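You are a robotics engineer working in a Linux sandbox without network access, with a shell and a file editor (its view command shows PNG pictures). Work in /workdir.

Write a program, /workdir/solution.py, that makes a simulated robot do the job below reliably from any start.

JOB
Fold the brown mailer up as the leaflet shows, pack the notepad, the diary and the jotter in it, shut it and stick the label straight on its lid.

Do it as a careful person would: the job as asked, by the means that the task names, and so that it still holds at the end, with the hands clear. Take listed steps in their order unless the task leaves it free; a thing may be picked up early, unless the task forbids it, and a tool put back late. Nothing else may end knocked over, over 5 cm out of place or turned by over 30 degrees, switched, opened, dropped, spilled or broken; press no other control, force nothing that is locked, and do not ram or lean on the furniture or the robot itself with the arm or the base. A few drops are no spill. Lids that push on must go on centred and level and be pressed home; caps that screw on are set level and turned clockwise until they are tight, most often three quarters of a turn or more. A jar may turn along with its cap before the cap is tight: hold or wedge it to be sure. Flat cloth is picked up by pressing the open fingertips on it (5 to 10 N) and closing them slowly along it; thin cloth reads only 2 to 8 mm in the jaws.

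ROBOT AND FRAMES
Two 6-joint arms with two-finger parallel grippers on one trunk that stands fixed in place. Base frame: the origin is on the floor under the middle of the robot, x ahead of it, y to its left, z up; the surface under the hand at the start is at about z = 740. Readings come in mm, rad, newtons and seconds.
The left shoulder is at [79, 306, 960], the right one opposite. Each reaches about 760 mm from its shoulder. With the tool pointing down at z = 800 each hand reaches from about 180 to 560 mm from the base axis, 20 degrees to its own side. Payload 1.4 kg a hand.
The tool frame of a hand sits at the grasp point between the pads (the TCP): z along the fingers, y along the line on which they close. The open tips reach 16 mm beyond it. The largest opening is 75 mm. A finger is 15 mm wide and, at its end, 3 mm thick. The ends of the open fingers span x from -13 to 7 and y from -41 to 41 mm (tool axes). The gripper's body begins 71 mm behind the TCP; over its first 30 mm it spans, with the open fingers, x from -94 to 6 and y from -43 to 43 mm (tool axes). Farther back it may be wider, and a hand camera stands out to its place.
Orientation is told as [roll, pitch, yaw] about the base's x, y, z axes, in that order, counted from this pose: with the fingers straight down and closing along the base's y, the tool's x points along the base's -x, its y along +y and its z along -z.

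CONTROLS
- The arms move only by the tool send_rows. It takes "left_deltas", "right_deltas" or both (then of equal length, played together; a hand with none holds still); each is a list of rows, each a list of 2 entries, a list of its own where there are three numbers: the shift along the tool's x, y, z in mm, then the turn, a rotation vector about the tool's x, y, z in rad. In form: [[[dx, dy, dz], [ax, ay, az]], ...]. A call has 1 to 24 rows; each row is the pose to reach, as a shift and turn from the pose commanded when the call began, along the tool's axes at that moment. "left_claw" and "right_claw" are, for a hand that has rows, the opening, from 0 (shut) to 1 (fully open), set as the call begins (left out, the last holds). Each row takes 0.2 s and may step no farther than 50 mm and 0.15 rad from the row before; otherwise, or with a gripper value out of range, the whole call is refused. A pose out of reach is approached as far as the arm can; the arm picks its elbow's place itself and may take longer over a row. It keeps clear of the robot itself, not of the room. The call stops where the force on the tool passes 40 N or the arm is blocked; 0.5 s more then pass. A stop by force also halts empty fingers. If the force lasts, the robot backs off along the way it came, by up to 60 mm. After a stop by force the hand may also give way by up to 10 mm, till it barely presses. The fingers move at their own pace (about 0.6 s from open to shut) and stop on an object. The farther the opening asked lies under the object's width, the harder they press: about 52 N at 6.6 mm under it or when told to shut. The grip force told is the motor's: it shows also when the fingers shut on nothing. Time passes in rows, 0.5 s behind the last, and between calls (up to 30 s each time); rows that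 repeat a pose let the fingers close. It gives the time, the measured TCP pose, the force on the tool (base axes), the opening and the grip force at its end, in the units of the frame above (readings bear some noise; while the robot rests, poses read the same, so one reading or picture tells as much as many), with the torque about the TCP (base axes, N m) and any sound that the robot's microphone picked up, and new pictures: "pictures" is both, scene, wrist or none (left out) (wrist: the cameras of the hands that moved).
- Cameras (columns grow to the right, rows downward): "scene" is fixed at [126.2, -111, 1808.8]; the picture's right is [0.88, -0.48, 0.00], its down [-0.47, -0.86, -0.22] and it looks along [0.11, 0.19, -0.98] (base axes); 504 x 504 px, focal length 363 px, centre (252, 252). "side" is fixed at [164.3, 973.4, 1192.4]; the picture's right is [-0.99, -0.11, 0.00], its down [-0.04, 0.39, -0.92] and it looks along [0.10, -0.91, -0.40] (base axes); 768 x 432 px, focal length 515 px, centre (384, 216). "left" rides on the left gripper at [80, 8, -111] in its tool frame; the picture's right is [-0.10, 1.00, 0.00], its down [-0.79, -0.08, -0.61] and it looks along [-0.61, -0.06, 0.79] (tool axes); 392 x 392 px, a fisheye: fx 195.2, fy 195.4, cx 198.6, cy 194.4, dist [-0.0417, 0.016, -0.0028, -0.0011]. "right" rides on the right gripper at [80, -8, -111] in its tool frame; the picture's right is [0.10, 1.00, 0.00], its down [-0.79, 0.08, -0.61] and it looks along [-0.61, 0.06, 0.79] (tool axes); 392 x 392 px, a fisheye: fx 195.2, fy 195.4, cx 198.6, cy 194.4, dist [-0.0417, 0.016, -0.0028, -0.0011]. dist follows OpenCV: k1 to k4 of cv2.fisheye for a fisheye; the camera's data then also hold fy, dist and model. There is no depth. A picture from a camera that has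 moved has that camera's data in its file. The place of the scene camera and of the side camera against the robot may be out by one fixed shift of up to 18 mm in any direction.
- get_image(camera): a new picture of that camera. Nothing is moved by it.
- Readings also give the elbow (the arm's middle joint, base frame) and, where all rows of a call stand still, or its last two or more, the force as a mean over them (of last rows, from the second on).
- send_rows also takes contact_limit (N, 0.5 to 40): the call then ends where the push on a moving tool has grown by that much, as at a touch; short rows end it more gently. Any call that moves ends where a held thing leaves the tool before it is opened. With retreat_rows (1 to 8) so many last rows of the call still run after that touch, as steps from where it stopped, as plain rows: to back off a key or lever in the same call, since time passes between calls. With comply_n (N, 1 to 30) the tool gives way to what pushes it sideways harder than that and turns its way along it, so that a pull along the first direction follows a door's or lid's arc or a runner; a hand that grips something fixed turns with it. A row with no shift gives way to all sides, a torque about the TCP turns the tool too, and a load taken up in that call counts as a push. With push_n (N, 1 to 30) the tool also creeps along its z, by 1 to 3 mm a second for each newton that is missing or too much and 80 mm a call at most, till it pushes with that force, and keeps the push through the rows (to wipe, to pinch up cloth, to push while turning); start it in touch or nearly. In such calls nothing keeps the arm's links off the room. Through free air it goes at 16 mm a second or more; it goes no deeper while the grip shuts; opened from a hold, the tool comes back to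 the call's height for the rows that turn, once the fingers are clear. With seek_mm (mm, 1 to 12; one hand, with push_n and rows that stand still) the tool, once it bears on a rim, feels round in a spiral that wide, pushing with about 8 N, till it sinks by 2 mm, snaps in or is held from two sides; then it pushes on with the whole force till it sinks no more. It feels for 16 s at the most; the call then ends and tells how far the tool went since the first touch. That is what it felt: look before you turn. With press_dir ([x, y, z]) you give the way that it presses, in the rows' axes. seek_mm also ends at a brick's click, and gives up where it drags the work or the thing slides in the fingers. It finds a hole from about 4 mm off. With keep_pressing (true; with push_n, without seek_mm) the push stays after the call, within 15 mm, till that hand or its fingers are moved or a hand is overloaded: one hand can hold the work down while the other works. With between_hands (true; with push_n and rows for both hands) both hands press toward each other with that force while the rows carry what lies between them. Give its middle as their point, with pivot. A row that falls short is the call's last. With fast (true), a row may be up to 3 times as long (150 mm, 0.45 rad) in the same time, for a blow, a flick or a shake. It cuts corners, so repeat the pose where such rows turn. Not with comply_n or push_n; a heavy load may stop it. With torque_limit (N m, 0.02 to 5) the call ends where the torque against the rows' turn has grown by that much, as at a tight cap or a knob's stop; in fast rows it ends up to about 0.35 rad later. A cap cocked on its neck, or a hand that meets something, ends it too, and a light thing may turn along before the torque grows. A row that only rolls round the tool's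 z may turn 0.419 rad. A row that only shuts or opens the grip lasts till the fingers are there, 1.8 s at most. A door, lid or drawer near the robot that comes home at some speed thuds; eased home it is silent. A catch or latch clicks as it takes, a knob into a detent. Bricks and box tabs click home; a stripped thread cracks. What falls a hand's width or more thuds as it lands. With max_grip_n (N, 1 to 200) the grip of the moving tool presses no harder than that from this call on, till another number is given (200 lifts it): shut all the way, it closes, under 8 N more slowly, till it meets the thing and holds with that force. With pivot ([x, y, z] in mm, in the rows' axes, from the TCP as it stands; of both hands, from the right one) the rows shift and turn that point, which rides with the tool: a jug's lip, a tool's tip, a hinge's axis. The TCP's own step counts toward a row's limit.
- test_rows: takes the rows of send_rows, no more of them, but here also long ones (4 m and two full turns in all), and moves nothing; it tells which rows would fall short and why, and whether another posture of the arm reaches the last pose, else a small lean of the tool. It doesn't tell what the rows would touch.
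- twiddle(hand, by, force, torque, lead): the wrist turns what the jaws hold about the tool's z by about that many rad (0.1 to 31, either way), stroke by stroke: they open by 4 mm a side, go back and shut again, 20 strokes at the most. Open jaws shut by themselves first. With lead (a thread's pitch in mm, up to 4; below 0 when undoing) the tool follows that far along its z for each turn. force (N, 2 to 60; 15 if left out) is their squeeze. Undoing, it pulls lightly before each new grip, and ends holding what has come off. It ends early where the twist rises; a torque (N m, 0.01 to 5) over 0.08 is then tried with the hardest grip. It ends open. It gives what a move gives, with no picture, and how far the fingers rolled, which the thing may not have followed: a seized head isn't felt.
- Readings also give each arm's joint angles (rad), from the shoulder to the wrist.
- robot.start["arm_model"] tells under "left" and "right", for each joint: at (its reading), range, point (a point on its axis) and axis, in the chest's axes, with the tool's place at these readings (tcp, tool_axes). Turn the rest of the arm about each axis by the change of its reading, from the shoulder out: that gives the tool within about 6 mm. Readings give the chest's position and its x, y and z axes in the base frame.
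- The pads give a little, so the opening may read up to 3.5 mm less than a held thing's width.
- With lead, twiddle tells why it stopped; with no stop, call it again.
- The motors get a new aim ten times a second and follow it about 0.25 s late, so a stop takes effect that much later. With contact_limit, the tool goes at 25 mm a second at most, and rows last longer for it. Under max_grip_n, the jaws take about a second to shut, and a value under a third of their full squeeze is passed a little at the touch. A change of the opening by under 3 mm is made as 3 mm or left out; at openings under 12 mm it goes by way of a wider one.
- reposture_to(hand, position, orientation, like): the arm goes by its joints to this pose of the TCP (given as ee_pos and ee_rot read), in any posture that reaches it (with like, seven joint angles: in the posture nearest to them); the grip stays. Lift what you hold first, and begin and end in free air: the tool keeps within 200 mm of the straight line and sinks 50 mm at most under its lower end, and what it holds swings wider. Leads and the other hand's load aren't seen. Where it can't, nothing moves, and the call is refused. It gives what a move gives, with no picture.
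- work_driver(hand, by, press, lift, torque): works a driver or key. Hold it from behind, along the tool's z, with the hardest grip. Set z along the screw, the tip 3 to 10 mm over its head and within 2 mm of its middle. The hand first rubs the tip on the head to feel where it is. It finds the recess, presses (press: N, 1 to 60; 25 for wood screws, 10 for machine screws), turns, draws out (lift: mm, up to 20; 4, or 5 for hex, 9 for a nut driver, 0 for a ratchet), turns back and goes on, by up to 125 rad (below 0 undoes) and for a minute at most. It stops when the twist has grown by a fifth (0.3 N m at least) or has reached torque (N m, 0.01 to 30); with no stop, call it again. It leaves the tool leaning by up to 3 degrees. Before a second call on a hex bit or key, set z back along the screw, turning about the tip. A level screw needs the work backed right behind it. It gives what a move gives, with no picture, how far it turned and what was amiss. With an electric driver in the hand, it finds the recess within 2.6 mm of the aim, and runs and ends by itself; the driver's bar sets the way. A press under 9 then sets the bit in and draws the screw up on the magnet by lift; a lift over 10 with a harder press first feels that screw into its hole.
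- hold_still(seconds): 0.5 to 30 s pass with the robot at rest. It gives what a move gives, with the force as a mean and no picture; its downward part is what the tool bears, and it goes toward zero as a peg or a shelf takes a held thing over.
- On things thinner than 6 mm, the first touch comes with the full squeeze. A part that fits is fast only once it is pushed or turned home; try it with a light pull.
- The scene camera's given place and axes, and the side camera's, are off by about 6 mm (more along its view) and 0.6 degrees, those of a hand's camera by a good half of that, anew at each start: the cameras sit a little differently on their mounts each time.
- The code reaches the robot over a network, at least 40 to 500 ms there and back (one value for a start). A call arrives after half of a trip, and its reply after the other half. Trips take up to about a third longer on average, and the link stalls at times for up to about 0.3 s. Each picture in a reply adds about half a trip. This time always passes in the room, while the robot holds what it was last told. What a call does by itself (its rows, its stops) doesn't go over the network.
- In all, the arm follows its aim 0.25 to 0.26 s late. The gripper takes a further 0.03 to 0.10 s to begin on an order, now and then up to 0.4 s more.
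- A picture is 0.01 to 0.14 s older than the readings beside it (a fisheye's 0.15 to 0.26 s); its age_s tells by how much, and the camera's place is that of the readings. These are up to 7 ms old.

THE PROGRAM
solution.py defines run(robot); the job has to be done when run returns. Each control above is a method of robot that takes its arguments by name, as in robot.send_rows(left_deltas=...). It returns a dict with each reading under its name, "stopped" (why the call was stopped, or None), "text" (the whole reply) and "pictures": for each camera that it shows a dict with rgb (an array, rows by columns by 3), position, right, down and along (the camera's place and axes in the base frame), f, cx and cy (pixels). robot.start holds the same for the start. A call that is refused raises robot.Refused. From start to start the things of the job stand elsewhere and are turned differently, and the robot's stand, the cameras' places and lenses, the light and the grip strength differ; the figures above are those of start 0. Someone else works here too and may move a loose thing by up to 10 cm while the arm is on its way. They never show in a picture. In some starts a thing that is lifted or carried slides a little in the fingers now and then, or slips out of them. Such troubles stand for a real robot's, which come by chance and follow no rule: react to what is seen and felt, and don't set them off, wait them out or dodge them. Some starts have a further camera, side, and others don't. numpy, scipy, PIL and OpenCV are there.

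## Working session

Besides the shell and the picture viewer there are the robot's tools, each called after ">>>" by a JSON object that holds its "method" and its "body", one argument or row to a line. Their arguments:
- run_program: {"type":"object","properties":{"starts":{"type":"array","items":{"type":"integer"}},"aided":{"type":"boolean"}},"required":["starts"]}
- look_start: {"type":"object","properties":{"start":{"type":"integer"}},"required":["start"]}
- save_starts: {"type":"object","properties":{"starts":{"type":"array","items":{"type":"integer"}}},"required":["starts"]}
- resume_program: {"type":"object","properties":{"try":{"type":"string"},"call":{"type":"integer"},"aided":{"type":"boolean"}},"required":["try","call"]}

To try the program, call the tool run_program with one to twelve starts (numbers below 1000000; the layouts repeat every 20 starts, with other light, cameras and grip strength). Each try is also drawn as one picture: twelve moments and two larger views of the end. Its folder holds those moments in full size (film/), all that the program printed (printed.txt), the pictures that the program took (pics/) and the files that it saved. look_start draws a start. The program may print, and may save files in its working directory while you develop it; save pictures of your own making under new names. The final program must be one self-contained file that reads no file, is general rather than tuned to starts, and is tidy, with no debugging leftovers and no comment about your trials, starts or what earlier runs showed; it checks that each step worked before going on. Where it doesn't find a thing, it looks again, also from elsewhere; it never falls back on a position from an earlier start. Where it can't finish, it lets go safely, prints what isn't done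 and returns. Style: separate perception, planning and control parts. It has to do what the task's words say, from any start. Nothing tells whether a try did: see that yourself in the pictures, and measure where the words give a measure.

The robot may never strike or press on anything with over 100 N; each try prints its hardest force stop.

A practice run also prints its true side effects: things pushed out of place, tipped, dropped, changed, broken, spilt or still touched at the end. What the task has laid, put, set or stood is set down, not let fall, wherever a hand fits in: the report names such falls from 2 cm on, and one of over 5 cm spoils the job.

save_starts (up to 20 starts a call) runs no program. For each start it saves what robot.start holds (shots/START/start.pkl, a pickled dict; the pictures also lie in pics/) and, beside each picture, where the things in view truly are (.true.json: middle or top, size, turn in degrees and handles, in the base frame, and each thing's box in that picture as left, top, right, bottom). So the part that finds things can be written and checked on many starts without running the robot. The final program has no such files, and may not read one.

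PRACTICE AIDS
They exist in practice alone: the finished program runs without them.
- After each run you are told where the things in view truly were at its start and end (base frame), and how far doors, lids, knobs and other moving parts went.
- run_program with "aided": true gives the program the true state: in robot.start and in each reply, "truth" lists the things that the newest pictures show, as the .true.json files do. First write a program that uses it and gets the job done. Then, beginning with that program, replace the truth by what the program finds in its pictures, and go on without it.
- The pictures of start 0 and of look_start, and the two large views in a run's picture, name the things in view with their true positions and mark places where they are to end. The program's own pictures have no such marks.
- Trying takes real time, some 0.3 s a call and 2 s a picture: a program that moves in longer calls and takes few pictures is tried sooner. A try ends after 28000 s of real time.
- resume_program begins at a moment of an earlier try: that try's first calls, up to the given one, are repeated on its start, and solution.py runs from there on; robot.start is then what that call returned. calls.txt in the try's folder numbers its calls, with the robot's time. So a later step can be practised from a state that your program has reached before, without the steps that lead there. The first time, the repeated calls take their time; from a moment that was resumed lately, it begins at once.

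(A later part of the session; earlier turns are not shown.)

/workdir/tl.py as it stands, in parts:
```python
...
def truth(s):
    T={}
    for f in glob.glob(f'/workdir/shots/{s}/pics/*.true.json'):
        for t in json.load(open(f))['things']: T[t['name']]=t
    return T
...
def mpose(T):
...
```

```bash
cd /workdir; cat src/e_control.py src/g_job.py
```

```text
# =============================================================================
# Control
# =============================================================================

class Failed(Exception):
    """A step did not work."""


class Blocked(Failed):
    """A move was stopped or fell short."""


class Arm:
    """One arm's state: what was read last, what is aimed at and what was commanded for it."""

    def __init__(self, start, hand):
        self.hand = hand
        self.model = ArmModel(start, hand)
        self.q = self.model.at.copy()
        self.read(start)
        self.restart()

    def read(self, reply):
        h = self.hand
        R = Rotation.from_euler("xyz", reply[f"{h}_ee_rot"]).as_matrix() @ TOOL_DOWN
        self.reading = Pose(reply[f"{h}_ee_pos"], R)
        self.q = self.model.solve(self.reading, np.array(reply[f"{h}_joint angles"])[JOINTS])[0]
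        self.width = reply[f"{h}_width"]
        self.force = np.array(reply[f"{h}_ft_force"], float)

    def restart(self):
        """Take the arm's present place as its aim and its command."""
        self.command = self.reading
        self.aim_q, self.slack = self.q.copy(), np.zeros(6)
        self.aim = Aim(self.tip(), self.pose.R)

    @property
    def pose(self):
        return self.model.true(self.q)

    def tip(self, point=TIP):
        return self.pose(point)

    def commands(self, aims):
        """For each aim: the joints it needs, the lead against their friction, and the pose to command."""
        q, slack, out = self.aim_q, self.slack, []
        for aim in aims:
            new, miss = self.model.solve(aim.pose, q, self.model.true, margin=0.02)
            if miss > 3:
                raise Blocked(f"the {self.hand} hand cannot reach {aim.place.round()}")
            slack = np.clip(slack + (new - q) / np.radians(0.2), -1, 1)
            q = new
            joints = q + FRICTION * slack + self.model.give(q, aim)
            out.append((aim, q, slack, self.model.told(np.clip(joints, self.model.low, self.model.high))))
        return out


class Rig:
    """Both arms, moved by true poses and forces."""

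    ROW_TIME, ROW_SHIFT, ROW_TURN, ROWS = 0.2, 48.0, 0.145, 24

    def __init__(self, robot):
        self.robot = robot
        self.arms = {hand: Arm(robot.start, hand) for hand in HANDS}
        self.cameras = set(robot.start["pictures"])
        self.heard = ""

    def __getitem__(self, hand):
        return self.arms[hand]

    def picture(self, camera):
        return Picture(camera, self.robot.get_image(camera=camera)["pictures"][camera])

    def move(self, paths, speed=200.0, claws=None, rest=0, **options):
        """Run the hands together through their lists of aims; claws are openings in mm."""
        paths = {h: p if isinstance(p, list) else [p] for h, p in paths.items()}
        rows = self._rows(paths, speed)
        plan = {h: self[h].commands(aims + aims[-1:] * rest) for h, aims in rows.items()}
        self._send(plan, claws or {}, options)

    def grip(self, hand, opening, rows=3, **options):
        arm = self[hand]
        self._send({hand: [(arm.aim, arm.aim_q, arm.slack, arm.command)] * rows}, {hand: opening}, options)

    def settle(self, hands, tolerance=1.0, tries=3):
        """Work off what friction has left between hands in free air and their aims."""
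        for attempt in range(tries):
            plan = {}
            for arm in (self[h] for h in hands):
                if np.linalg.norm(arm.tip(arm.aim.point) - arm.aim.place) < tolerance:
                    continue
                left = arm.aim_q - arm.q
                ahead = arm.model.solve(arm.command, arm.q)[0] - arm.q
                lead = np.where(np.sign(ahead) == np.sign(left), np.abs(ahead), 0.9 * FRICTION)
                lead = np.clip(lead, 0.7 * FRICTION, 2.0 * FRICTION) * np.sign(left)
                lead = np.where(np.abs(left) > np.radians(0.07), lead, 0.0)
                plan[arm.hand] = [(arm.aim, arm.aim_q, np.clip(lead / FRICTION, -1, 1),
                                   arm.model.told(arm.aim_q + lead))] * 2
            if not plan:
                return
            self._send(plan, {}, {})

    def _rows(self, paths, speed):
        rows = {h: [] for h in paths}
        now = {h: self[h].aim for h in paths}
        for leg in range(max(map(len, paths.values()))):
            goals = {h: path[min(leg, len(path) - 1)] for h, path in paths.items()}
            count = 1
            for h, goal in goals.items():
                shift, turn = Pose(now[h].pose(goal.point), now[h].R).gap(Pose(goal.place, goal.R))
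                count = max(count, shift / min(speed * self.ROW_TIME, 40.0), turn / 0.12,
                            np.linalg.norm(goal.force - now[h].force) / 3.0)
            count = int(np.ceil(count))
            for h, goal in goals.items():
                rows[h] += [now[h].toward(goal, (i + 1) / count) for i in range(count)]
            now = goals
        return rows

    def _split_long_rows(self, plan):
        last = {h: self[h].command for h in plan}
        out = {h: [] for h in plan}
        for row in zip(*plan.values()):
            row = dict(zip(plan, row))
            gaps = np.array([last[h].gap(row[h][3]) for h in plan])
            count = max(1, int(np.ceil((gaps / (self.ROW_SHIFT, self.ROW_TURN)).max())))
            for h in plan:
                out[h] += [row[h][:3] + (last[h].toward(row[h][3], (i + 1) / count),) for i in range(count)]
                last[h] = row[h][3]
        return out

    def _send(self, plan, claws, options):
        plan = self._split_long_rows(plan)
        self.heard = ""
        for first in range(0, len(next(iter(plan.values()))), self.ROWS):
            call = dict(options)
            for h, rows in plan.items():
                steps = [self[h].command.inv() @ row[3] for row in rows[first:first + self.ROWS]]
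                call[f"{h}_deltas"] = [[s.p.tolist(), rotvec(s.R).tolist()] for s in steps]
                if h in claws:
                    call[f"{h}_claw"] = float(np.clip(claws[h] / FULL_OPENING, 0, 1))
            reply = self.robot.send_rows(**call)
            self.heard += reply["text"]
            for arm in self.arms.values():
                arm.read(reply)
            if reply["stopped"] or "out of reach" in reply["text"]:
                for h in plan:
                    self[h].restart()
                raise Blocked(reply["stopped"] or re.search(r".*out of reach.*", reply["text"]).group())
            for h, rows in plan.items():
                arm = self[h]
                arm.aim, arm.aim_q, arm.slack, arm.command = rows[first:first + self.ROWS][-1]


# =============================================================================
# The job
# =============================================================================

OUTER_PAD = TIP + (0, FULL_OPENING / 2, 0)


class Job:
    def __init__(self, robot):
        self.rig = Rig(robot)
        self.calibration = None
        self.box = None
        self.folds = {}

    def aim(self, hand, place, turn=(0, 0, 0), force=(0, 0, 0), point=TIP, torque=(0, 0, 0)):
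        """An aim in the mailer's frame, told for the left hand and mirrored for the right.

        turn: the yaw, then how far the fingers swing forward and inward.
        """
        s = SIDE[hand]
        mirror = vec(1, s, 1)
        return Aim(self.box(mirror * place), self.box.R @ hand_axes(s * turn[0], turn[1], -s * turn[2]),
                   self.box.R @ (mirror * force), mirror * point, self.box.R @ (s * mirror * torque))

    def here(self, hand):
        arm = self.rig[hand]
        return self.box.inv()(arm.tip(arm.aim.point)) * (1, SIDE[hand], 1)

    def survey(self):
        rig = self.rig
        self.box = on_table(340, 0, 0)
        rig.move({h: self.aim(h, (-20, 340, 200)) for h in HANDS})
        blank = find_blank([rig.picture(c) for c in ("scene", "left", "right")])
        self.calibration = Calibration({h: rig[h].model for h in HANDS}, blank)
        for camera in rig.cameras - set(HANDS):
            self.calibration.add(rig.picture(camera))
        self.box = on_table(340, 0.6 * blank.p[1], 0)
        for view in (((0, 150, 130), (0, 0, 0)), ((-20, 130, 110), (-70, 0, 35)), ((70, 130, 110), (-25, 25, 20)),
                     ((10, 130, 100), (30, 0, 40)), ((-30, 190, 110), (-50, -10, 5)), ((30, 100, 100), (0, 10, 15))):
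            rig.move({h: self.aim(h, *view) for h in HANDS}, rest=1, claws=dict.fromkeys(HANDS, 0))
            for hand in HANDS:
                self.calibration.add(rig.picture(hand))
        self.box = self.calibration.mailer
        for view in (((20, 110, 25), (-45, 15, 25)), ((0, 90, 20), (0, 0, 10))):
            rig.move({h: self.aim(h, *view) for h in HANDS}, rest=1)
            for hand in HANDS:
                self.calibration.add(rig.picture(hand))
        self.box = self.calibration.mailer

    def touch(self, spots):
        """Set fingertips down gently; spots maps a hand to (place, turn, point)."""
        for rise, speed in ((9, 100), (-3, 15)):
            self.rig.move({h: self.aim(h, vec(*place) + (0, 0, rise), turn, point=point)
                           for h, (place, turn, point) in spots.items()}, speed=speed, rest=int(rise < 0))

    def press(self, hands, newtons):
        rig = self.rig
        rig.move({h: Aim(rig[h].tip(rig[h].aim.point), rig[h].aim.R, (0, 0, -newtons), rig[h].aim.point)
                  for h in hands})

    def lift_off(self, hands, rise=30):
        aims = {h: self.rig[h].aim for h in hands}
        self.rig.move({h: [a.shifted(0, (0, 0, 0)), a.shifted((0, 0, rise), (0, 0, 0))] for h, a in aims.items()})

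    def drag(self, goal):
        rig = self.rig
        self.touch({h: ((0, 90, CARD), (0, 0, 10), TIP) for h in HANDS})
        self.press(HANDS, 6)
        paths = {}
        for h in HANDS:
            aim = rig[h].aim
            local = self.box.inv()(aim.place)
            places = [self.box.toward(goal, s)(local) for s in np.linspace(0, 1, 6)]
            paths[h] = [Aim(b, aim.R, aim.force + 2.0 * unit(b - a)) for a, b in zip(places, places[1:])]
        rig.move(paths, speed=60, rest=1)
        self.lift_off(HANDS, 60)
        self.box = goal

    def relocate(self, cameras):
        pictures = [self.rig.picture(c) for c in cameras]
        poses = [self.calibration.camera(p) for p in pictures]
        box = self.box
        state = lambda x: (poses, box @ Pose((x[0], x[1], 0), rz(x[2])), self.folds)
        x, _, matched, drawn = fit_edges(pictures, state, (15, 15, 6), [24, 16, 10, 6, 3, 2, 2])
        self.box = state(x)[1]
        return matched, drawn

    def hold(self, hand, place, turn, newtons=24):
        self.touch({hand: (place, turn, TIP)})
        self.press([hand], newtons)

    def braced(self, hand, aims, share=0.8):
        """The working hand's aims, and the other hand's, which holds the blank against them."""
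        holder = self.rig[OTHER[hand]].aim
        return {hand: aims,
                OTHER[hand]: [holder.shifted(0, (*(-share * a.force[:2]), holder.force[2])) for a in aims]}

    def pry(self, hand, edge, out, radius, turn, point, preload, resist, angle):
        """Lift a flap off the table by the friction of one fingertip pushed against its edge."""
        rig, edge, out, up = self.rig, vec(*edge), vec(*out), vec(0, 0, 1)
        self.touch({hand: (edge + 6 * out, turn, point)})
        start = self.here(hand)
        start += out * ((edge - start) @ out - 2)
        rig.move(self.braced(hand, [self.aim(hand, start, turn, -f * out - 3.5 * up, point) for f in (5, 5, preload)]),
                 speed=10, rest=1)
        crease = self.here(hand) - radius * out
        aims = []
        for rise in np.r_[0, 0, np.cumsum(np.minimum(np.linspace(0.8, 5, 40), 3.0))]:
            a = min(rise / radius, np.radians(angle))
            radial, tangent = np.cos(a) * out + np.sin(a) * up, np.cos(a) * up - np.sin(a) * out
            aims.append(self.aim(hand, crease + radius * radial, turn,
                                 -preload * radial + resist * min(rise / 6, 1) * tangent, point))
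            if a >= np.radians(angle):
                break
        rig.move(self.braced(hand, aims))
        slipped = (self.here(hand) - crease) @ radial < radius - 8
        rig.move(self.braced(hand, [aims[-1].shifted(0, (0, 0, 0)),
                                    self.aim(hand, crease + (radius + 18) * radial, turn, point=point)]), speed=100)
        return not slipped
```

```bash
cd /workdir; cat harness.py solution.py ik.py tl.py mont.py build.py
```

```text
import sys,pickle,glob,cv2,os,time,numpy as np
import lib
from lib import *
class Rec:
    """dev wrapper: counts calls, logs, keeps pictures with truth"""
    def __init__(s,robot,n=0,verbose=True):
        s.rb=robot; s.start=robot.start; s.Refused=robot.Refused; s.n=n; s.T={}; s.job=None; s.verbose=verbose; s.tag=''
    def _do(s,name,kw):
        r=getattr(s.rb,name)(**kw); s.n+=1; s.last=r
        for c,p in (r.get('pictures') or {}).items():
            cv2.imwrite(f'pics/p{s.n:03d}{s.tag}_{c}.png',p['rgb'][...,::-1])
            pickle.dump(dict(pic=p,truth=r.get('truth'),box=getattr(s.job,'box',None),folds=dict(getattr(s.job,'folds',{}))),open(f'pics/p{s.n:03d}_{c}.pkl','wb'))
        if r.get('pictures'):
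            for t in r.get('truth') or []: s.T[t['name']]=dict(t,n=s.n)
        if name=='send_rows':
            ex=[l for l in r['text'].split('\n') if l and not l.startswith(('time_s','left_','right_','chest','stops so far')) and 'allow a turn' not in l]
            if ex: print(f'   [{s.n}]',' | '.join(ex)[:260])
        return r
    def __getattr__(s,name): return lambda **kw:s._do(name,kw)
def setup(robot,resume=None,at=None,fresh=()):
    sys.stdout=open('log.txt','w',buffering=1); np.set_printoptions(precision=1,suppress=True,linewidth=200)
    if resume:
        n,job=pickle.load(open(glob.glob(f'/workdir/runs/{resume[0]}*/ck_{resume[1]}.pkl')[0],'rb')); rec=Rec(robot,at or n); job.rig.robot=rec
        for h in fresh: job.rig[h].read(robot.start); job.rig[h].restart()
        off=np.linalg.norm(np.array(robot.start['left_ee_pos'])-job.rig['left'].reading.p) if 'left_ee_pos' in robot.start else -1
        print('resumed at',n,'off',round(off,1))
    else:
        rec=Rec(robot); job=Job(rec)
    rec.job=job; LAST.append(job)
    return job,rec
def guard(f):
    import traceback
    def run(robot):
        try: f(robot)
        except Exception as e:
            tb=traceback.extract_tb(e.__traceback__); print('EXC',type(e).__name__,str(e)[:200],[(t.name,t.lineno) for t in tb][1:])
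            if LAST:
                try: show(LAST[0],'at exc'); snap(LAST[0],'exc',('side','left','right'))
                except Exception as e2: print(e2)
    return run
LAST=[]
def ck(job,name):
    rec=job.rig.robot; job.rig.robot=None; pickle.dump((rec.n,job),open(f'ck_{name}.pkl','wb')); job.rig.robot=rec; print('CK',name,rec.n)
def show(job,tag='',hands=HANDS):
    o=[]
    for h in hands:
        a=job.rig[h]; B=job.box.inv(); t=B(a.tip(a.aim.point))
        o.append(f"{h[0]} {t} e{t-B(a.aim.place)} r{np.degrees(a.pose.gap(a.aim.pose)[1]):.0f} F{job.box.R.T@a.force} w{a.width:.0f}")
    print(f' [{job.rig.robot.n}] {tag}',' | '.join(o))
SH={'front wall':'front','back wall':'back','lid':'lid'}
for h in HANDS:
    for a,b in (('front ear','front ear'),('back ear','back ear'),('outer wall','outer'),('wall top','top'),('inner wall','inner'),('lid wing','wing')): SH[f'{h} {a}']=f'{h} {b}'
def tfolds(truth): return {SH.get(t['name'][13:],'tuck' if 'now' in t else None):t['now'] for t in truth or [] if 'now' in t}
def brief(f): return ' '.join(f"{n if ' ' not in n else n[0].upper()+''.join(w[0] for w in n.split()[1:])}={a:.0f}" for n,a in sorted(f.items()) if abs(a)>.6)
def snap(job,tag,cams=('side',)):
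    rec=job.rig.robot; rec.tag='_'+tag; T=[]
    for c in cams: T+=rec.get_image(camera=c).get('truth') or []
    rec.tag=''; m=[t for t in T if t['name']=='brown mailer']
    print(f'  TRUE[{rec.n}] {tag}',(m[-1]['centre'],m[-1]['yaw']+90,m[-1]['tilt']) if m else '',brief(tfolds(T)))
    if m: rec.box=on_table(*m[-1]['centre'][:2],m[-1]['yaw']+90)
    return tfolds(T)
import sys
sys.path.insert(0,'/workdir')
from harness import *
@guard
def run(robot):
    job,rec=setup(robot,('027','in')); rig=job.rig
    A=job.aim; here=job.here; L,R='left','right'; Z=vec(0,0,1)
    T=(0,0,60)
    def at(b,M,w,down=0,r=116,v=82,off=1.5):
        t=np.radians(b); rad=vec(np.cos(t),0,np.sin(t)); tg=vec(-np.sin(t),0,np.cos(t))
        a=A(L,vec(59,v,1.5)+r*rad-off*tg,T,M/r*tg-down*rad,TIP+(0,w/2,0))
        a.R=a.R@rz(min(b,135)); return a
    rig.move(job.braced(L,[at(b,M,75,r=r) for b,M,r in ((8,250,125),(15,400,123),(30,420,120),(45,420,118),(60,420,116),(75,420,116),(88,420,116))]),speed=80,rest=1); show(job,'88'); snap(job,'b',(L,'side'))
    rig.move({L:at(88,420,3)},claws={L:0},max_grip_n=14,rest=2); show(job,'pinch'); snap(job,'b',(L,'side'))
    rig.move({L:at(90,420,3,down=11)},rest=1); show(job,'down')
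    job.lift_off([R],40); rig.move({R:A(R,(-60,260,110),(-60,10,10))}); show(job,'left'); snap(job,'b',(L,'side')); ck(job,'b90')
    for leg in (((100,11),(110,9),(120,7),(130,5)),((140,4),(150,3),(162,3))):
        rig.move({L:[at(b,480,3,d) for b,d in leg]},speed=80,rest=1); show(job,str(leg[-1]),[L]); snap(job,'b',(L,'side'))
    rig.move({L:[at(b,M,3,d) for b,M,d in ((145,250,3),(125,150,3),(105,50,2),(88,0,1))]},speed=120,rest=1); show(job,'back',[L]); snap(job,'b',(L,'side')); ck(job,'over')
    rig.move({L:[at(b,-50,3,0.5) for b in (70,55,40,25)]},speed=120,rest=1); show(job,'tipped',[L]); snap(job,'b',(L,'side',R)); ck(job,'tipped')
import pickle,glob
from lib import *
np.set_printoptions(precision=0,suppress=True,linewidth=200)
n,job=pickle.load(open(glob.glob('/workdir/runs/017*/ck_drag.pkl')[0],'rb'))
def path(h,aims,q=None,show=True):
    m=job.rig[h].model; q=job.rig[h].q if q is None else q; out=[]
    for tag,a in aims:
        q,miss=m.solve(a.pose,q,m.true,0.02); mar=np.degrees(np.minimum(q-m.low,m.high-q)).min(); out.append((miss,mar))
        if show: print(tag,'miss %.1f'%miss,np.degrees(q),'wrist',m.chain(q)[1][3])
    return out
if __name__=='__main__':
    m=job.rig['left'].model; print(np.degrees(m.low),np.degrees(m.high))
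    for bx in (345,400):
        job.box=on_table(bx,0,0)
        def at(u0,b,r,roll,T=(0,0,60)):
            t=np.radians(b); a=job.aim('left',vec(u0,84,1.5)+r*vec(np.cos(t),0,np.sin(t)),T); a.R=a.R@rz(roll); return b,a
        path('left',[at(-59,b,234,b) for b in (0,30,60,80,100)])
        path('left',[at(59,b,112,b) for b in (0,45,90,120,140,165)])
import json,glob,pickle,numpy as np,cv2
def truth(s):
    T={}
    for f in glob.glob(f'/workdir/shots/{s}/pics/*.true.json'):
        for t in json.load(open(f))['things']: T[t['name']]=t
    return T
def start(s): return pickle.load(open(f'/workdir/shots/{s}/start.pkl','rb'))
def proj(c,P):
    P=np.asarray(P,float)-np.array(c['position'])
    x,y,z=P@np.array(c['right']),P@np.array(c['down']),P@np.array(c['along'])
    if c.get('model')=='fisheye':
        r=np.hypot(x,y)+1e-9; th=np.arctan2(r,z); k=c['dist']; t2=th*th
        d=th*(1+t2*(k[0]+t2*(k[1]+t2*(k[2]+t2*k[3]))))
        return np.stack([c['cx']+c['f']*d*x/r,c['cy']+c['fy']*d*y/r],-1)
    return np.stack([c['cx']+c['f']*x/z,c['cy']+c['f']*y/z],-1)
def rect(c,ctr,a,ur,vr,z,k=2):
    u=np.arange(ur[1],ur[0],-1/k); v=np.arange(vr[1],vr[0],-1/k)
    V,U=np.meshgrid(v,u)
    P=np.stack([ctr[0]+U*np.cos(a)-V*np.sin(a),ctr[1]+U*np.sin(a)+V*np.cos(a),0*U+z],-1)
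    p=proj(c,P).astype(np.float32)
    return cv2.remap(c['rgb'],p[...,0]-.5,p[...,1]-.5,cv2.INTER_CUBIC)
def save(n,im): cv2.imwrite('/workdir/v/'+n+'.png',im[...,::-1])
def mpose(T):
    import lib
    m=T['brown mailer']; a=m['yaw']+90
    P=lib.panel_poses({}); 
    H={'left inner wall':(0,222.4),'right inner wall':(0,-222.4),'left front ear':(-82.7,152),'right front ear':(-82.7,-152),'left back ear':(82.7,152),'right back ear':(82.7,-152)}
    A=[(0,0)]; B=[m['centre'][:2]]
    for n,h in H.items():
        if 'brown mailer '+n in T: A.append(h); B.append(T['brown mailer '+n]['handles'][0][:2])
    A=np.array(A,float);B=np.array(B,float)
    if len(A)>2:
        a0=A-A.mean(0); b0=B-B.mean(0); a=np.degrees(np.arctan2((a0[:,0]*b0[:,1]-a0[:,1]*b0[:,0]).sum(),(a0*b0).sum()))
    c=B.mean(0)-lib.rz(a)[:2,:2]@A.mean(0)
    return lib.on_table(*c,a)
def overlay(pic,cam,pose,folds,k=2,all=False):
    import lib
    im=cv2.resize(pic.rgb,None,fx=k,fy=k,interpolation=cv2.INTER_CUBIC)
    px=pic.project(lib.SHAPE.edges(pose,folds)[0][:,1],cam) if all else lib.silhouette(pic,cam,pose,folds)[2]
    for p in px:
        if np.abs(p).max()<3000: cv2.circle(im,tuple(np.round((p+.5)*k-.5).astype(int).tolist()),1,(255,0,255),-1)
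    return im
import sys,cv2,glob,os,numpy as np
# mont.py run cols height item[:x0,y0,x1,y1] ...   item = glob in runs/<run>*/pics (or a path); writes v/a.png
run,cols,H=sys.argv[1],int(sys.argv[2]),int(sys.argv[3]); ims=[]
if os.path.exists('/workdir/v/a.png'): os.remove('/workdir/v/a.png')
for a in sys.argv[4:]:
    f,*c=a.split(':')
    for f in sorted(glob.glob(f) if '/' in f else glob.glob(f'/workdir/runs/{run}*/pics/{f}.png')):
        im=cv2.imread(f)
        if c: x0,y0,x1,y1=map(int,c[0].split(',')); im=im[y0:y1,x0:x1]
        im=(255*(im/255.)**.8).astype(np.uint8)
        im=cv2.resize(im,(int(im.shape[1]*H/im.shape[0]),H),interpolation=cv2.INTER_CUBIC if H>im.shape[0] else cv2.INTER_AREA)
        cv2.putText(im,f.split('/')[-1][:-4],(3,14),0,.5,(0,255,255),1); ims.append(im)
rows=[np.hstack(ims[i:i+cols]) for i in range(0,len(ims),cols)]; W=max(r.shape[1] for r in rows)
cv2.imwrite('/workdir/v/a.png',np.vstack([np.pad(r,((0,0),(0,W-r.shape[1]),(0,0))) for r in rows]))
import glob,sys
s=''.join(open(f).read() for f in sorted(glob.glob('/workdir/src/*.py')))
open('/workdir/lib.py','w').write(s)
if 'final' in sys.argv: open('/workdir/solution.py','w').write(s)
```

```bash
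cd /workdir; cat src/c_vision.py src/d_scene.py; cat runs/031*/log.txt
```

```text
# =============================================================================
# Perception
# =============================================================================

class Picture:
    """A camera's picture with its lens, its given pose and its colour classes."""

    def __init__(self, name, data):
        self.name = name
        self.rgb = np.asarray(data["rgb"])
        axes = np.column_stack([data["right"], data["down"], data["along"]])
        self.pose = Pose(data["position"], Rotation.from_matrix(axes).as_matrix())
        self.focal = vec(data["f"], data.get("fy", data["f"]))
        self.centre = vec(data["cx"], data["cy"]) - 0.5
        self.dist = np.array(data["dist"], float) if data.get("model") == "fisheye" else None
        self.smooth = cv2.GaussianBlur(self.rgb.astype(np.float32), (0, 0), 0.6) + 2.0
        red, green, blue = np.moveaxis(self.smooth, 2, 0)
        self.light = self.smooth.mean(2)
        self.warm, self.yellow = np.log(red / green), np.log(green / blue)
        self.table = (self.warm < -0.06) & (self.yellow > -0.3) & (self.light > 22)
        self.card = (self.warm > 0.09) & (self.warm + self.yellow > 0.3) & (self.yellow > 0.13) & (self.light > 25)

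    def project(self, points, pose=None):
        """Pixels of base-frame points, seen from the given pose."""
        pose = pose or self.pose
        local = (np.asarray(points, float) - pose.p) @ pose.R
        if self.dist is None:
            return self.centre + self.focal * local[..., :2] / np.maximum(local[..., 2:], 1.0)
        radius = np.hypot(local[..., 0], local[..., 1]) + 1e-9
        angle = np.arctan2(radius, local[..., 2])
        return self.centre + self.focal * local[..., :2] * (self._bent(np.minimum(angle, 1.7)) / radius)[..., None]

    def _bent(self, angle):
        k, t = self.dist, angle * angle
        return angle * (1 + t * (k[0] + t * (k[1] + t * (k[2] + t * k[3]))))

    def rays(self, pixels):
        """Unit directions of pixels in the camera's own axes."""
        xy = (np.asarray(pixels, float) - self.centre) / self.focal
        radius = np.linalg.norm(xy, axis=-1, keepdims=True) + 1e-9
        if self.dist is None:
            angle = np.arctan(radius)
        else:
            angles = np.linspace(0, 1.7, 400)
            angle = np.interp(radius, self._bent(angles), angles)
        return np.concatenate([xy / radius * np.sin(angle), np.cos(angle)], -1)

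    def inside(self, pixels):
        height, width = self.light.shape
        ok = ((pixels >= 2) & (pixels <= (width - 3, height - 3))).all(-1)
        if self.dist is not None:
            ok &= np.linalg.norm(pixels - self.centre, axis=-1) < 192
        return ok

    @staticmethod
    def sample(layer, pixels):
        flat = np.asarray(pixels, np.float32).reshape(-1, 2)
        layer = layer.astype(np.float32, copy=False)
        planes = [layer] if layer.ndim == 2 else np.moveaxis(layer, 2, 0)
        values = [ndimage.map_coordinates(p, flat.T[::-1], order=1) for p in planes]
        return np.stack(values, -1).reshape(np.shape(pixels)[:-1] + layer.shape[2:])


class Shape:
    """The mailer's panels and edge samples, placed by a pose and crease angles."""

    def __init__(self, spacing=5.0):
        self.samples = {}
        for name, (_, _, _, outline) in PANELS.items():
            points, normals = outline_samples(outline, spacing)
            rim, _ = outline_samples(outline, 12.0)
            self.samples[name] = (points, normals)

    def edges(self, pose, folds):
        """Edge points on both faces, the edge's direction there and its outward normal."""
        poses = panel_poses(folds)
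        faces, along, outward = [], [], []
        for name, (points, normals) in self.samples.items():
            place = pose @ poses[name]
            zero = np.zeros((len(points), 1))
            faces.append(np.stack([place(np.hstack([points, zero + z])) for z in (0, CARD)], 1))
            along.append(np.hstack([-normals[:, 1:], normals[:, :1], zero]) @ place.R.T)
            outward.append(np.hstack([normals, zero]) @ place.R.T)
        return np.concatenate(faces), np.concatenate(along), np.concatenate(outward)

    @staticmethod
    def mask(picture, camera, pose, folds, scale=2):
        """The mailer's silhouette, drawn `scale` times finer than the picture."""
        mask = np.zeros(np.array(picture.light.shape) * scale, np.uint8)
        for name, place in panel_poses(folds).items():
            corners = np.array(PANELS[name][3], float)
            steps = np.linspace(0, 1, 6, endpoint=False)[:, None]
            rim = (corners[:, None] + steps * (np.roll(corners, -1, 0) - corners)[:, None]).reshape(-1, 2)
            for z in (0, CARD / 2, CARD):
                pixels = picture.project((pose @ place)(np.column_stack([rim, np.full(len(rim), z)])), camera)
                pixels = np.clip((pixels + 0.5) * scale - 0.5, -4000, 4000)
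                cv2.fillPoly(mask, [np.round(pixels * 8).astype(np.int32)], 1, shift=3)
        return mask


SHAPE = Shape()


def silhouette(picture, camera, pose, folds):
    """Edge samples on the mailer's outline: (index, face), pixel, outward normal in the picture."""
    faces, along, _ = SHAPE.edges(pose, folds)
    pixels = picture.project(faces, camera)
    tangent = picture.project(faces[:, 0] + along, camera) - pixels[:, 0]
    tangent /= np.linalg.norm(tangent, axis=1, keepdims=True) + 1e-9
    normal = tangent[:, ::-1] * (1, -1)
    mask = SHAPE.mask(picture, camera, pose, folds)
    found = []
    for sign in (1, -1):
        face = (sign * np.einsum("nfk,nk->nf", pixels, normal)).argmax(1)
        pixel = pixels[np.arange(len(face)), face]
        ok = picture.inside(pixel)
        for reach in (1.5, 3.0):
            probe = np.round((pixel + sign * reach * normal + 0.5) * 2 - 0.5).astype(int)
            probe = np.clip(probe, 0, np.array(mask.shape[::-1]) - 1)
            ok &= mask[probe[:, 1], probe[:, 0]] == 0
        found.append((np.flatnonzero(ok), face[ok], pixel[ok], sign * normal[ok]))
    return [np.concatenate(part) for part in zip(*found)]


def card_edges(picture, pixels, normals, reach):
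    """How far along each normal the nearest step from card to table lies (nan: none)."""
    steps = np.arange(-reach - 3, reach + 3.01, 0.5)
    line = pixels[:, None] + steps[:, None] * normals[:, None]
    seen = picture.inside(line)
    card = (picture.sample(picture.card, line) > 0.5) & seen
    table = (picture.sample(picture.table, line) > 0.5) & seen
    colour = picture.sample(picture.smooth, line)
    level = colour[..., 0] - colour[..., 1] - 0.04 * colour[..., 1]
    k = np.arange(6, len(steps) - 6)
    middle = (level[:, k - 4] + level[:, k + 5]) / 2
    crossing = (level[:, k] >= middle) & (level[:, k + 1] < middle) & card[:, k - 5] & table[:, k + 6]
    offset = steps[k] + 0.5 * (level[:, k] - middle) / np.maximum(level[:, k] - level[:, k + 1], 1e-6)
    offset = np.where(crossing, offset, np.inf)
    best = offset[np.arange(len(offset)), np.abs(offset).argmin(1)]
    return np.where(np.isfinite(best), best, np.nan)


def fit_edges(pictures, state, sigmas, reaches, start=None):
    """Fit parameters so that the mailer's drawn outline lies on its edges in the pictures.

    state(x) gives (camera poses, the mailer's pose, crease angles); the prior on x is zero
    with these sigmas.  Returns x, its covariance and the share of the outline that was matched.
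    """
    sigmas = np.asarray(sigmas, float)
    x = np.zeros(len(sigmas)) if start is None else np.array(start, float)
    for reach in reaches:
        cameras, pose, folds = state(x)
        matches, drawn = [], 0
        for picture, camera in zip(pictures, cameras):
            index, face, pixel, normal = silhouette(picture, camera, pose, folds)
            offset = card_edges(picture, pixel, normal, reach) if len(index) else np.zeros(0)
            ok = np.isfinite(offset)
            matches.append((index[ok], face[ok], pixel[ok] + offset[ok, None] * normal[ok], normal[ok]))
            drawn += len(index)

        def residuals(y):
            cams, place, angles = state(y)
            faces = SHAPE.edges(place, angles)[0]
            return np.concatenate([np.einsum("nk,nk->n", p.project(faces[i, f], c) - target, n)
                                   for p, c, (i, f, target, n) in zip(pictures, cams, matches)])

        r = residuals(x)
        nudges = np.diag(sigmas * 1e-3)
        J = np.column_stack([(residuals(x + d) - r) * 1e3 for d in nudges])
        step, scale = np.zeros(len(x)), max(0.6, reach / 4)
        for _ in range(8):
            weight = 0.5 / scale ** 2 / (1 + ((r + J @ step) / scale) ** 2) ** 2
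            H = J.T @ (J * weight[:, None]) + np.eye(len(x))
            step = -np.linalg.solve(H, J.T @ (weight * r) + x / sigmas)
        x = x + step * sigmas
    matched = np.sum(np.abs(r + J @ step) < 1.2)
    return x, np.linalg.inv(H) * np.outer(sigmas, sigmas), matched, drawn


def table_grid(step, x_range=(100, 860), y_range=(-660, 700), z=TABLE_Z):
    xs, ys = np.arange(*x_range, step), np.arange(*y_range, step)
    X, Y = np.meshgrid(xs, ys, indexing="ij")
    return np.stack([X, Y, np.full(X.shape, z)], -1).astype(float)


def from_above(picture, layer, grid, camera=None):
    """A layer of a picture as it lies on a level grid; zero where the picture shows nothing."""
    pixels = picture.project(grid, camera)
    return picture.sample(layer, pixels) * picture.inside(pixels)


def find_blank(pictures):
    """The flat blank's rough pose: where its outline best covers card and is ringed by table."""
    step, half = 4.0, 80
    grid = table_grid(step, (-150, 900), (-700, 700))
    evidence = sum(from_above(p, p.card.astype(np.float32) - p.table, grid) for p in pictures).astype(np.float32)
    best = (-np.inf, None)
    for yaw in np.arange(-60, 60.1, 2.0):
        stencil = np.zeros((2 * half + 1,) * 2, np.uint8)
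        for _, _, _, outline in PANELS.values():
            cells = np.array(outline) @ rz(yaw)[:2, :2].T / step + half
            cv2.fillPoly(stencil, [np.round(cells[:, ::-1] * 8).astype(np.int32)], 1, shift=3)
        ringed = 2.0 * stencil - cv2.dilate(stencil, np.ones((13, 13), np.uint8))
        score = cv2.matchTemplate(evidence, ringed.astype(np.float32), cv2.TM_CCORR) / stencil.sum()
        i, j = np.unravel_index(score.argmax(), score.shape)
        if score[i, j] > best[0]:
            best = (score[i, j], on_table(*grid[i + half, j + half, :2], yaw))
    return best[1] if best[0] > 0.4 else None


def locate_camera(picture, camera, mailer):
    """A camera's pose in the flat blank's frame, with its covariance; None if too little is seen."""
    def state(x):
        return [Pose(camera.p + x[:3], rot(np.radians(x[3:])) @ camera.R)], mailer, {}

    x, covariance, matched, drawn = fit_edges([picture], state, [15] * 3 + [4] * 3, [24, 16, 10, 6, 3, 2, 2])
    if matched < max(90, 0.4 * drawn):
        return None
    return mailer.inv() @ state(x)[0][0], covariance + np.diag([0.15] * 3 + [0.004] * 3)


class Calibration:
    """Finds the arms' errors, the fixed cameras' poses and the blank's pose from views of the flat blank."""

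    FIXED_SIGMA = vec(11, 11, 12, 0.6, 0.6, 0.6)

    def __init__(self, models, mailer):
        self.models, self.mailer = models, mailer
        self.views, self.fixed = [], {}

    def joints(self, picture):
        """The joint readings at which a hand camera's picture was taken."""
        model = self.models[picture.name]
        return model.solve(picture.pose @ model.mount.inv(), model.at)[0]

    def camera(self, picture):
        if picture.name in self.models:
            return self.models[picture.name].camera(self.joints(picture))
        return self.fixed.get(picture.name, picture.pose)

    def add(self, picture):
        found = locate_camera(picture, self.camera(picture), self.mailer)
        if found:
            q = self.joints(picture) if picture.name in self.models else None
            torque = None if q is None else self.models[picture.name].gravity_torque(q)
            self.views.append((picture.name, picture.pose, q, torque, found[0], np.linalg.cholesky(found[1])))
            self._solve()
        return found is not None

    def _solve(self):
        count = len(ArmModel.ERROR_MEAN)

        def errors(x, hand):
            first = 3 + count * HANDS.index(hand)
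            return ArmModel.ERROR_MEAN + ArmModel.ERROR_SIGMA * x[first:first + count]

        def residuals(x):
            mailer, out = on_table(*x[:3]), [x[3:]]
            for name, given, q, torque, local, root in self.views:
                seen = mailer @ local
                expected = given if q is None else self.models[name].camera(q, errors(x, name), torque)
                miss = np.r_[expected.p - seen.p, np.degrees(rotvec(expected.R @ seen.R.T))]
                miss = miss / self.FIXED_SIGMA if q is None else np.linalg.solve(root, miss)
                out.append(miss / (1 + miss @ miss / 25) ** 0.25)
            return np.concatenate(out)

        x = np.r_[self.mailer.p[:2], self.mailer.yaw, np.concatenate(
            [(self.models[h].errors - ArmModel.ERROR_MEAN) / ArmModel.ERROR_SIGMA for h in HANDS])]
        x = least_squares(residuals, x, method="lm", xtol=1e-4, ftol=1e-4).x
        self.mailer = on_table(*x[:3])
        for hand in HANDS:
            self.models[hand].errors = errors(x, hand)
        self.fixed = {name: self.mailer @ local for name, _, q, _, local, _ in self.views if q is None}
resumed at 64 off 0.5
 [65] 88 l [ 60.3  82.6 116.1] e[-4.2  0.6 -1.3] r1 F[ 7.1  1.5 -0.3] w75 | r [-36.5  27.2   1.8] e[-0.7 -2.8 -1.7] r0 F[-3.4 -1.4 18.6] w0
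  TRUE[67] b ([343.0, -3.0, 741.0], 3.0, 0) back=85 front=1 Lw=16 lid=7
 [68] pinch l [ 51.2  80.8 113.5] e[-13.4  -1.2  -3.9] r3 F[-3.8 -0.7  0.6] w33 | r [-36.5  27.3   1.8] e[-0.7 -2.7 -1.7] r0 F[-3.2 -1.3 18.5] w0
  TRUE[70] b ([343.0, -3.0, 741.0], 3.0, 0) back=85 front=1 Lw=16 lid=6
 [71] down l [51.8 89.  97.7] e[ -8.7   7.  -19.8] r3 F[ 5. -2.  5.] w3 | r [-36.5  27.3   1.8] e[-0.7 -2.7 -1.7] r0 F[-2.7 -1.5 18.2] w0
 [73] left l [51.5 89.1 97.8] e[ -9.    7.1 -19.7] r3 F[ 4.  -0.7  5.5] w3 | r [ -59.3 -260.6  111.2] e[ 0.7 -0.6  1.2] r1 F[-0.5  0.5 -1.9] w0
  TRUE[75] b ([343.0, -3.0, 741.0], 3.0, 0) back=93 Lw=4 lid=-2
CK b90 75
 [76] (130, 5) l [-16.   88.   84.7] e[-1.6  6.  -6.6] r2 F[3.  0.3 2.4] w3
  TRUE[78] b ([294.0, -1.0, 741.0], -14.0, 0) back=119 Lw=-1 lid=4
 [79] (162, 3) l [-27.7  70.8  64.4] e[ 23.1 -11.2  25.7] r9 F[-0.8  3.6 11.5] w3
  TRUE[81] b ([296.0, -24.0, 741.0], -20.0, 0) back=138 front=1 Lbe=-4 lid=2
 [82] back l [ 62.1  87.8 108.2] e[-2.4  5.8 -9.2] r2 F[-5.5  0.1 -0.6] w3
  TRUE[84] b ([344.0, -16.0, 757.0], 5.0, 6) back=83 Li=1 Lo=2 Lt=1 Lw=3 lid=2
CK over 84
 [85] tipped l [156.2  80.   50.3] e[-8.6 -2.   1.1] r2 F[-6.2 -0.1  2.2] w6
  TRUE[88] b ([385.0, -35.0, 768.0], 15.0, 26) back=56 Li=1 Lo=1 Lt=1 Lw=20 lid=1 Ri=1
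CK tipped 88
```

View /workdir/start0/pics/000_scene.png

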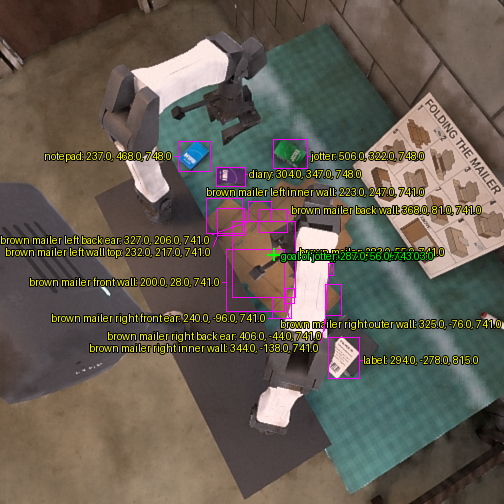

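```bash
cd /workdir; python3 -c "
import json
from tl import *
T=truth(15)
for k,v in T.items(): print(k,{a:b for a,b in v.items() if a not in ('name','box')})
"; ls runs/031*; ls runs/031*/pics
```

```text
brown mailer {'centre': [322.0, -11.0, 741.0], 'size': [216.0, 118.0, 3.0], 'yaw': -82.0, 'tilt': 0, 'foot_top_z': [740.0, 743.0]}
notepad {'centre': [342.0, 322.0, 748.0], 'size': [90.0, 56.0, 16.0], 'yaw': -13.0, 'tilt': 0, 'foot_top_z': [740.0, 756.0]}
brown mailer inside {'top': [326.0, -10.0, 743.0], 'size': [172.0, 91.0], 'yaw': -82.0}
diary {'centre': [472.0, 390.0, 748.0], 'size': [90.0, 56.0, 16.0], 'yaw': 6.0, 'tilt': 0, 'foot_top_z': [740.0, 756.0]}
jotter {'centre': [472.0, 270.0, 748.0], 'size': [90.0, 56.0, 16.0], 'yaw': -127.0, 'tilt': 0, 'foot_top_z': [740.0, 756.0]}
label {'centre': [506.0, -268.0, 815.0], 'size': [62.0, 90.0, 0.0], 'yaw': -88.0, 'tilt': 0, 'foot_top_z': [814.0, 816.0]}
brown mailer front wall {'centre': [235.0, -23.0, 741.0], 'moves': 'turns', 'axis': [-0.14, 0.99, 0.0], 'pivot': [264.0, -19.0, 741.0], 'now': 0.0, 'shut_open': [90.0, 0.0]}
brown mailer left inner wall {'centre': [295.0, 189.0, 741.0], 'handles': [[292.0, 209.0, 741.0]], 'moves': 'turns', 'axis': [0.99, 0.14, 0.0], 'pivot': [299.0, 161.0, 741.0], 'now': 0.0, 'shut_open': [90.0, 0.0]}
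brown mailer right front ear {'centre': [254.0, -153.0, 741.0], 'handles': [[261.0, -173.0, 741.0]], 'moves': 'turns', 'axis': [-0.99, -0.14, 0.0], 'pivot': [249.0, -127.0, 741.0], 'now': -0.0, 'shut_open': [90.0, 0.0]}
brown mailer right outer wall {'centre': [341.0, -147.0, 741.0], 'moves': 'turns', 'axis': [-0.99, -0.14, 0.0], 'pivot': [337.0, -118.0, 741.0], 'now': 0.0, 'shut_open': [90.0, 0.0]}
brown mailer left wall top {'centre': [299.0, 157.0, 741.0], 'moves': 'turns', 'axis': [0.99, 0.14, 0.0], 'pivot': [300.0, 154.0, 741.0], 'now': 0.0, 'shut_open': [90.0, 0.0]}
brown mailer left back ear {'centre': [390.0, 131.0, 741.0], 'handles': [[384.0, 151.0, 741.0]], 'moves': 'turns', 'axis': [0.99, 0.14, 0.0], 'pivot': [396.0, 105.0, 741.0], 'now': 0.0, 'shut_open': [90.0, 0.0]}
brown mailer left front ear {'centre': [219.0, 107.0, 741.0], 'handles': [[220.0, 128.0, 741.0]], 'moves': 'turns', 'axis': [0.99, 0.14, 0.0], 'pivot': [220.0, 81.0, 741.0], 'now': -0.0, 'shut_open': [90.0, 0.0]}
brown mailer back wall {'centre': [410.0, 1.0, 741.0], 'moves': 'turns', 'axis': [0.14, -0.99, 0.0], 'pivot': [381.0, -3.0, 741.0], 'now': -0.0, 'shut_open': [90.0, 0.0]}
brown mailer left outer wall {'centre': [304.0, 125.0, 741.0], 'moves': 'turns', 'axis': [0.99, 0.14, 0.0], 'pivot': [308.0, 96.0, 741.0], 'now': 0.0, 'shut_open': [90.0, 0.0]}
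brown mailer right wall top {'centre': [345.0, -179.0, 741.0], 'moves': 'turns', 'axis': [-0.99, -0.14, 0.0], 'pivot': [345.0, -176.0, 741.0], 'now': 0.0, 'shut_open': [90.0, 0.0]}
calls.txt
ck_b90.pkl
ck_over.pkl
ck_tipped.pkl
film
film.png
log.txt
pics
printed.txt
solution.py
082_left.json
082_left.png
084_left.json
084_left.png
085_side.json
085_side.png
088_left.json
088_left.png
089_side.json
089_side.png
094_left.json
094_left.png
095_side.json
095_side.png
098_left.json
098_left.png
099_side.json
099_side.png
101_left.json
101_left.png
102_side.json
102_side.png
105_left.json
105_left.png
106_side.json
106_side.png
108_left.json
108_left.png
109_side.json
109_side.png
110_right.json
110_right.png
p066_b_left.png
p066_left.pkl
p067_b_side.png
p067_side.pkl
p069_b_left.png
p069_left.pkl
p070_b_side.png
p070_side.pkl
p074_b_left.png
p074_left.pkl
p075_b_side.png
p075_side.pkl
p077_b_left.png
p077_left.pkl
p078_b_side.png
p078_side.pkl
p080_b_left.png
p080_left.pkl
p081_b_side.png
p081_side.pkl
p083_b_left.png
p083_left.pkl
p084_b_side.png
p084_side.pkl
p086_b_left.png
p086_left.pkl
p087_b_side.png
p087_side.pkl
p088_b_right.png
p088_right.pkl
```

```bash
cd /workdir
cat > t11.py <<'E'
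from tl import *
import collections
D=collections.defaultdict(list)
for s in range(20):
    T=truth(s); P=mpose(T).inv()
    for n,t in T.items():
        if 'pivot' in t: D[n].append(np.r_[P(t['centre']),P(t['pivot']),P.R@t['axis']])
np.set_printoptions(precision=1,suppress=True)
for n,v in sorted(D.items()): print(n,len(v),np.median(v,0))
E
python3 t11.py; python3 - <<'E'
import pickle,glob
d=pickle.load(open(glob.glob('/workdir/runs/031*/pics/p087_side.pkl')[0],'rb'))
for t in d['truth']: print({k:v for k,v in t.items() if k not in('box','moves','shut_open')})
E
```

```text
brown mailer back wall 17 [88.3  0.1  1.  59.1  0.1  1.   0.  -1.   0. ]
brown mailer front wall 18 [-87.7   0.1   1.  -59.1   0.1   1.   -0.    1.    0. ]
brown mailer left back ear 11 [ 86.8 131.1   1.   88.7 104.8   1.    1.    0.    0. ]
brown mailer left front ear 16 [-86.6 131.    1.  -88.8 104.9   1.    1.    0.    0. ]
brown mailer left inner wall 14 [  0.1 201.4   1.    0.1 173.2   1.    1.    0.    0. ]
brown mailer left lid wing 3 [175.6 118.5   1.  172.8  96.7   1.    1.    0.    0. ]
brown mailer left outer wall 17 [  0.3 137.5   1.    0.2 108.2   1.    1.    0.    0. ]
brown mailer left wall top 15 [  0.3 169.9   1.    0.2 166.3   1.    1.    0.    0. ]
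brown mailer lid 3 [174.3  -0.1   1.  117.2  -0.3   1.    0.   -1.    0. ]
brown mailer right back ear 14 [  86.7 -131.1    1.    89.  -105.2    1.    -1.    -0.     0. ]
brown mailer right front ear 18 [ -86.6 -131.     1.   -88.6 -104.9    1.    -1.    -0.     0. ]
brown mailer right inner wall 13 [  -0.  -201.6    1.     0.2 -173.1    1.    -1.    -0.     0. ]
brown mailer right lid wing 4 [ 175.6 -118.5    1.   172.8  -97.2    1.    -1.    -0.     0. ]
brown mailer right outer wall 17 [   0.2 -137.5    1.    -0.1 -108.3    1.    -1.    -0.     0. ]
brown mailer right wall top 17 [   0.  -169.7    1.     0.1 -166.3    1.    -1.    -0.     0. ]
{'name': 'brown mailer', 'centre': [385.0, -35.0, 768.0], 'size': [216.0, 118.0, 3.0], 'yaw': -75.0, 'tilt': 26, 'foot_top_z': [741.0, 796.0]}
{'name': 'notepad', 'centre': [342.0, 322.0, 748.0], 'size': [90.0, 56.0, 16.0], 'yaw': -13.0, 'tilt': 0, 'foot_top_z': [740.0, 756.0]}
{'name': 'brown mailer inside', 'top': [389.0, -34.0, 768.0], 'size': [172.0, 91.0], 'yaw': -75.0}
{'name': 'diary', 'centre': [472.0, 390.0, 748.0], 'size': [90.0, 56.0, 16.0], 'yaw': 6.0, 'tilt': 0, 'foot_top_z': [740.0, 756.0]}
{'name': 'jotter', 'centre': [472.0, 270.0, 748.0], 'size': [90.0, 56.0, 16.0], 'yaw': -127.0, 'tilt': 0, 'foot_top_z': [740.0, 756.0]}
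{'name': 'label', 'centre': [506.0, -268.0, 815.0], 'size': [62.0, 90.0, 0.0], 'yaw': -88.0, 'tilt': 0, 'foot_top_z': [814.0, 816.0]}
{'name': 'brown mailer left lid wing', 'centre': [499.0, 117.0, 807.0], 'handles': [[501.0, 136.0, 820.0]], 'axis': [0.83, 0.22, 0.51], 'pivot': [505.0, 98.0, 799.0], 'now': 20.4}
{'name': 'brown mailer left back ear', 'centre': [425.0, 111.0, 756.0], 'handles': [[416.0, 131.0, 754.0]], 'axis': [0.84, 0.22, 0.5], 'pivot': [433.0, 87.0, 757.0], 'now': 0.1}
{'name': 'brown mailer lid', 'centre': [532.0, 4.0, 800.0], 'axis': [0.26, -0.97, 0.0], 'pivot': [484.0, -8.0, 771.0], 'now': 1.1}
{'name': 'brown mailer right front ear', 'centre': [344.0, -182.0, 807.0], 'handles': [[352.0, -201.0, 805.0]], 'axis': [-0.86, -0.23, 0.46], 'pivot': [335.0, -157.0, 808.0], 'now': 0.0}
{'name': 'brown mailer back wall', 'centre': [460.0, -15.0, 756.0], 'axis': [0.26, -0.97, 0.0], 'pivot': [436.0, -21.0, 742.0], 'now': 56.2}
{'name': 'brown mailer tuck flap', 'centre': [600.0, 23.0, 843.0], 'handles': [[615.0, 27.0, 852.0]], 'axis': [0.26, -0.97, 0.0], 'pivot': [579.0, 17.0, 830.0], 'now': 0.1}
{'name': 'brown mailer left outer wall', 'centre': [349.0, 98.0, 768.0], 'axis': [0.87, 0.23, -0.44], 'pivot': [357.0, 70.0, 768.0], 'now': 0.9}
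{'name': 'brown mailer left wall top', 'centre': [341.0, 129.0, 769.0], 'axis': [0.87, 0.23, -0.44], 'pivot': [342.0, 126.0, 769.0], 'now': 1.3}
{'name': 'brown mailer right inner wall', 'centre': [438.0, -229.0, 770.0], 'handles': [[444.0, -249.0, 771.0]], 'axis': [-0.87, -0.23, 0.44], 'pivot': [430.0, -202.0, 769.0], 'now': 1.0}
{'name': 'brown mailer left inner wall', 'centre': [334.0, 160.0, 771.0], 'handles': [[329.0, 180.0, 772.0]], 'axis': [0.87, 0.23, -0.44], 'pivot': [340.0, 132.0, 769.0], 'now': 1.0}
```

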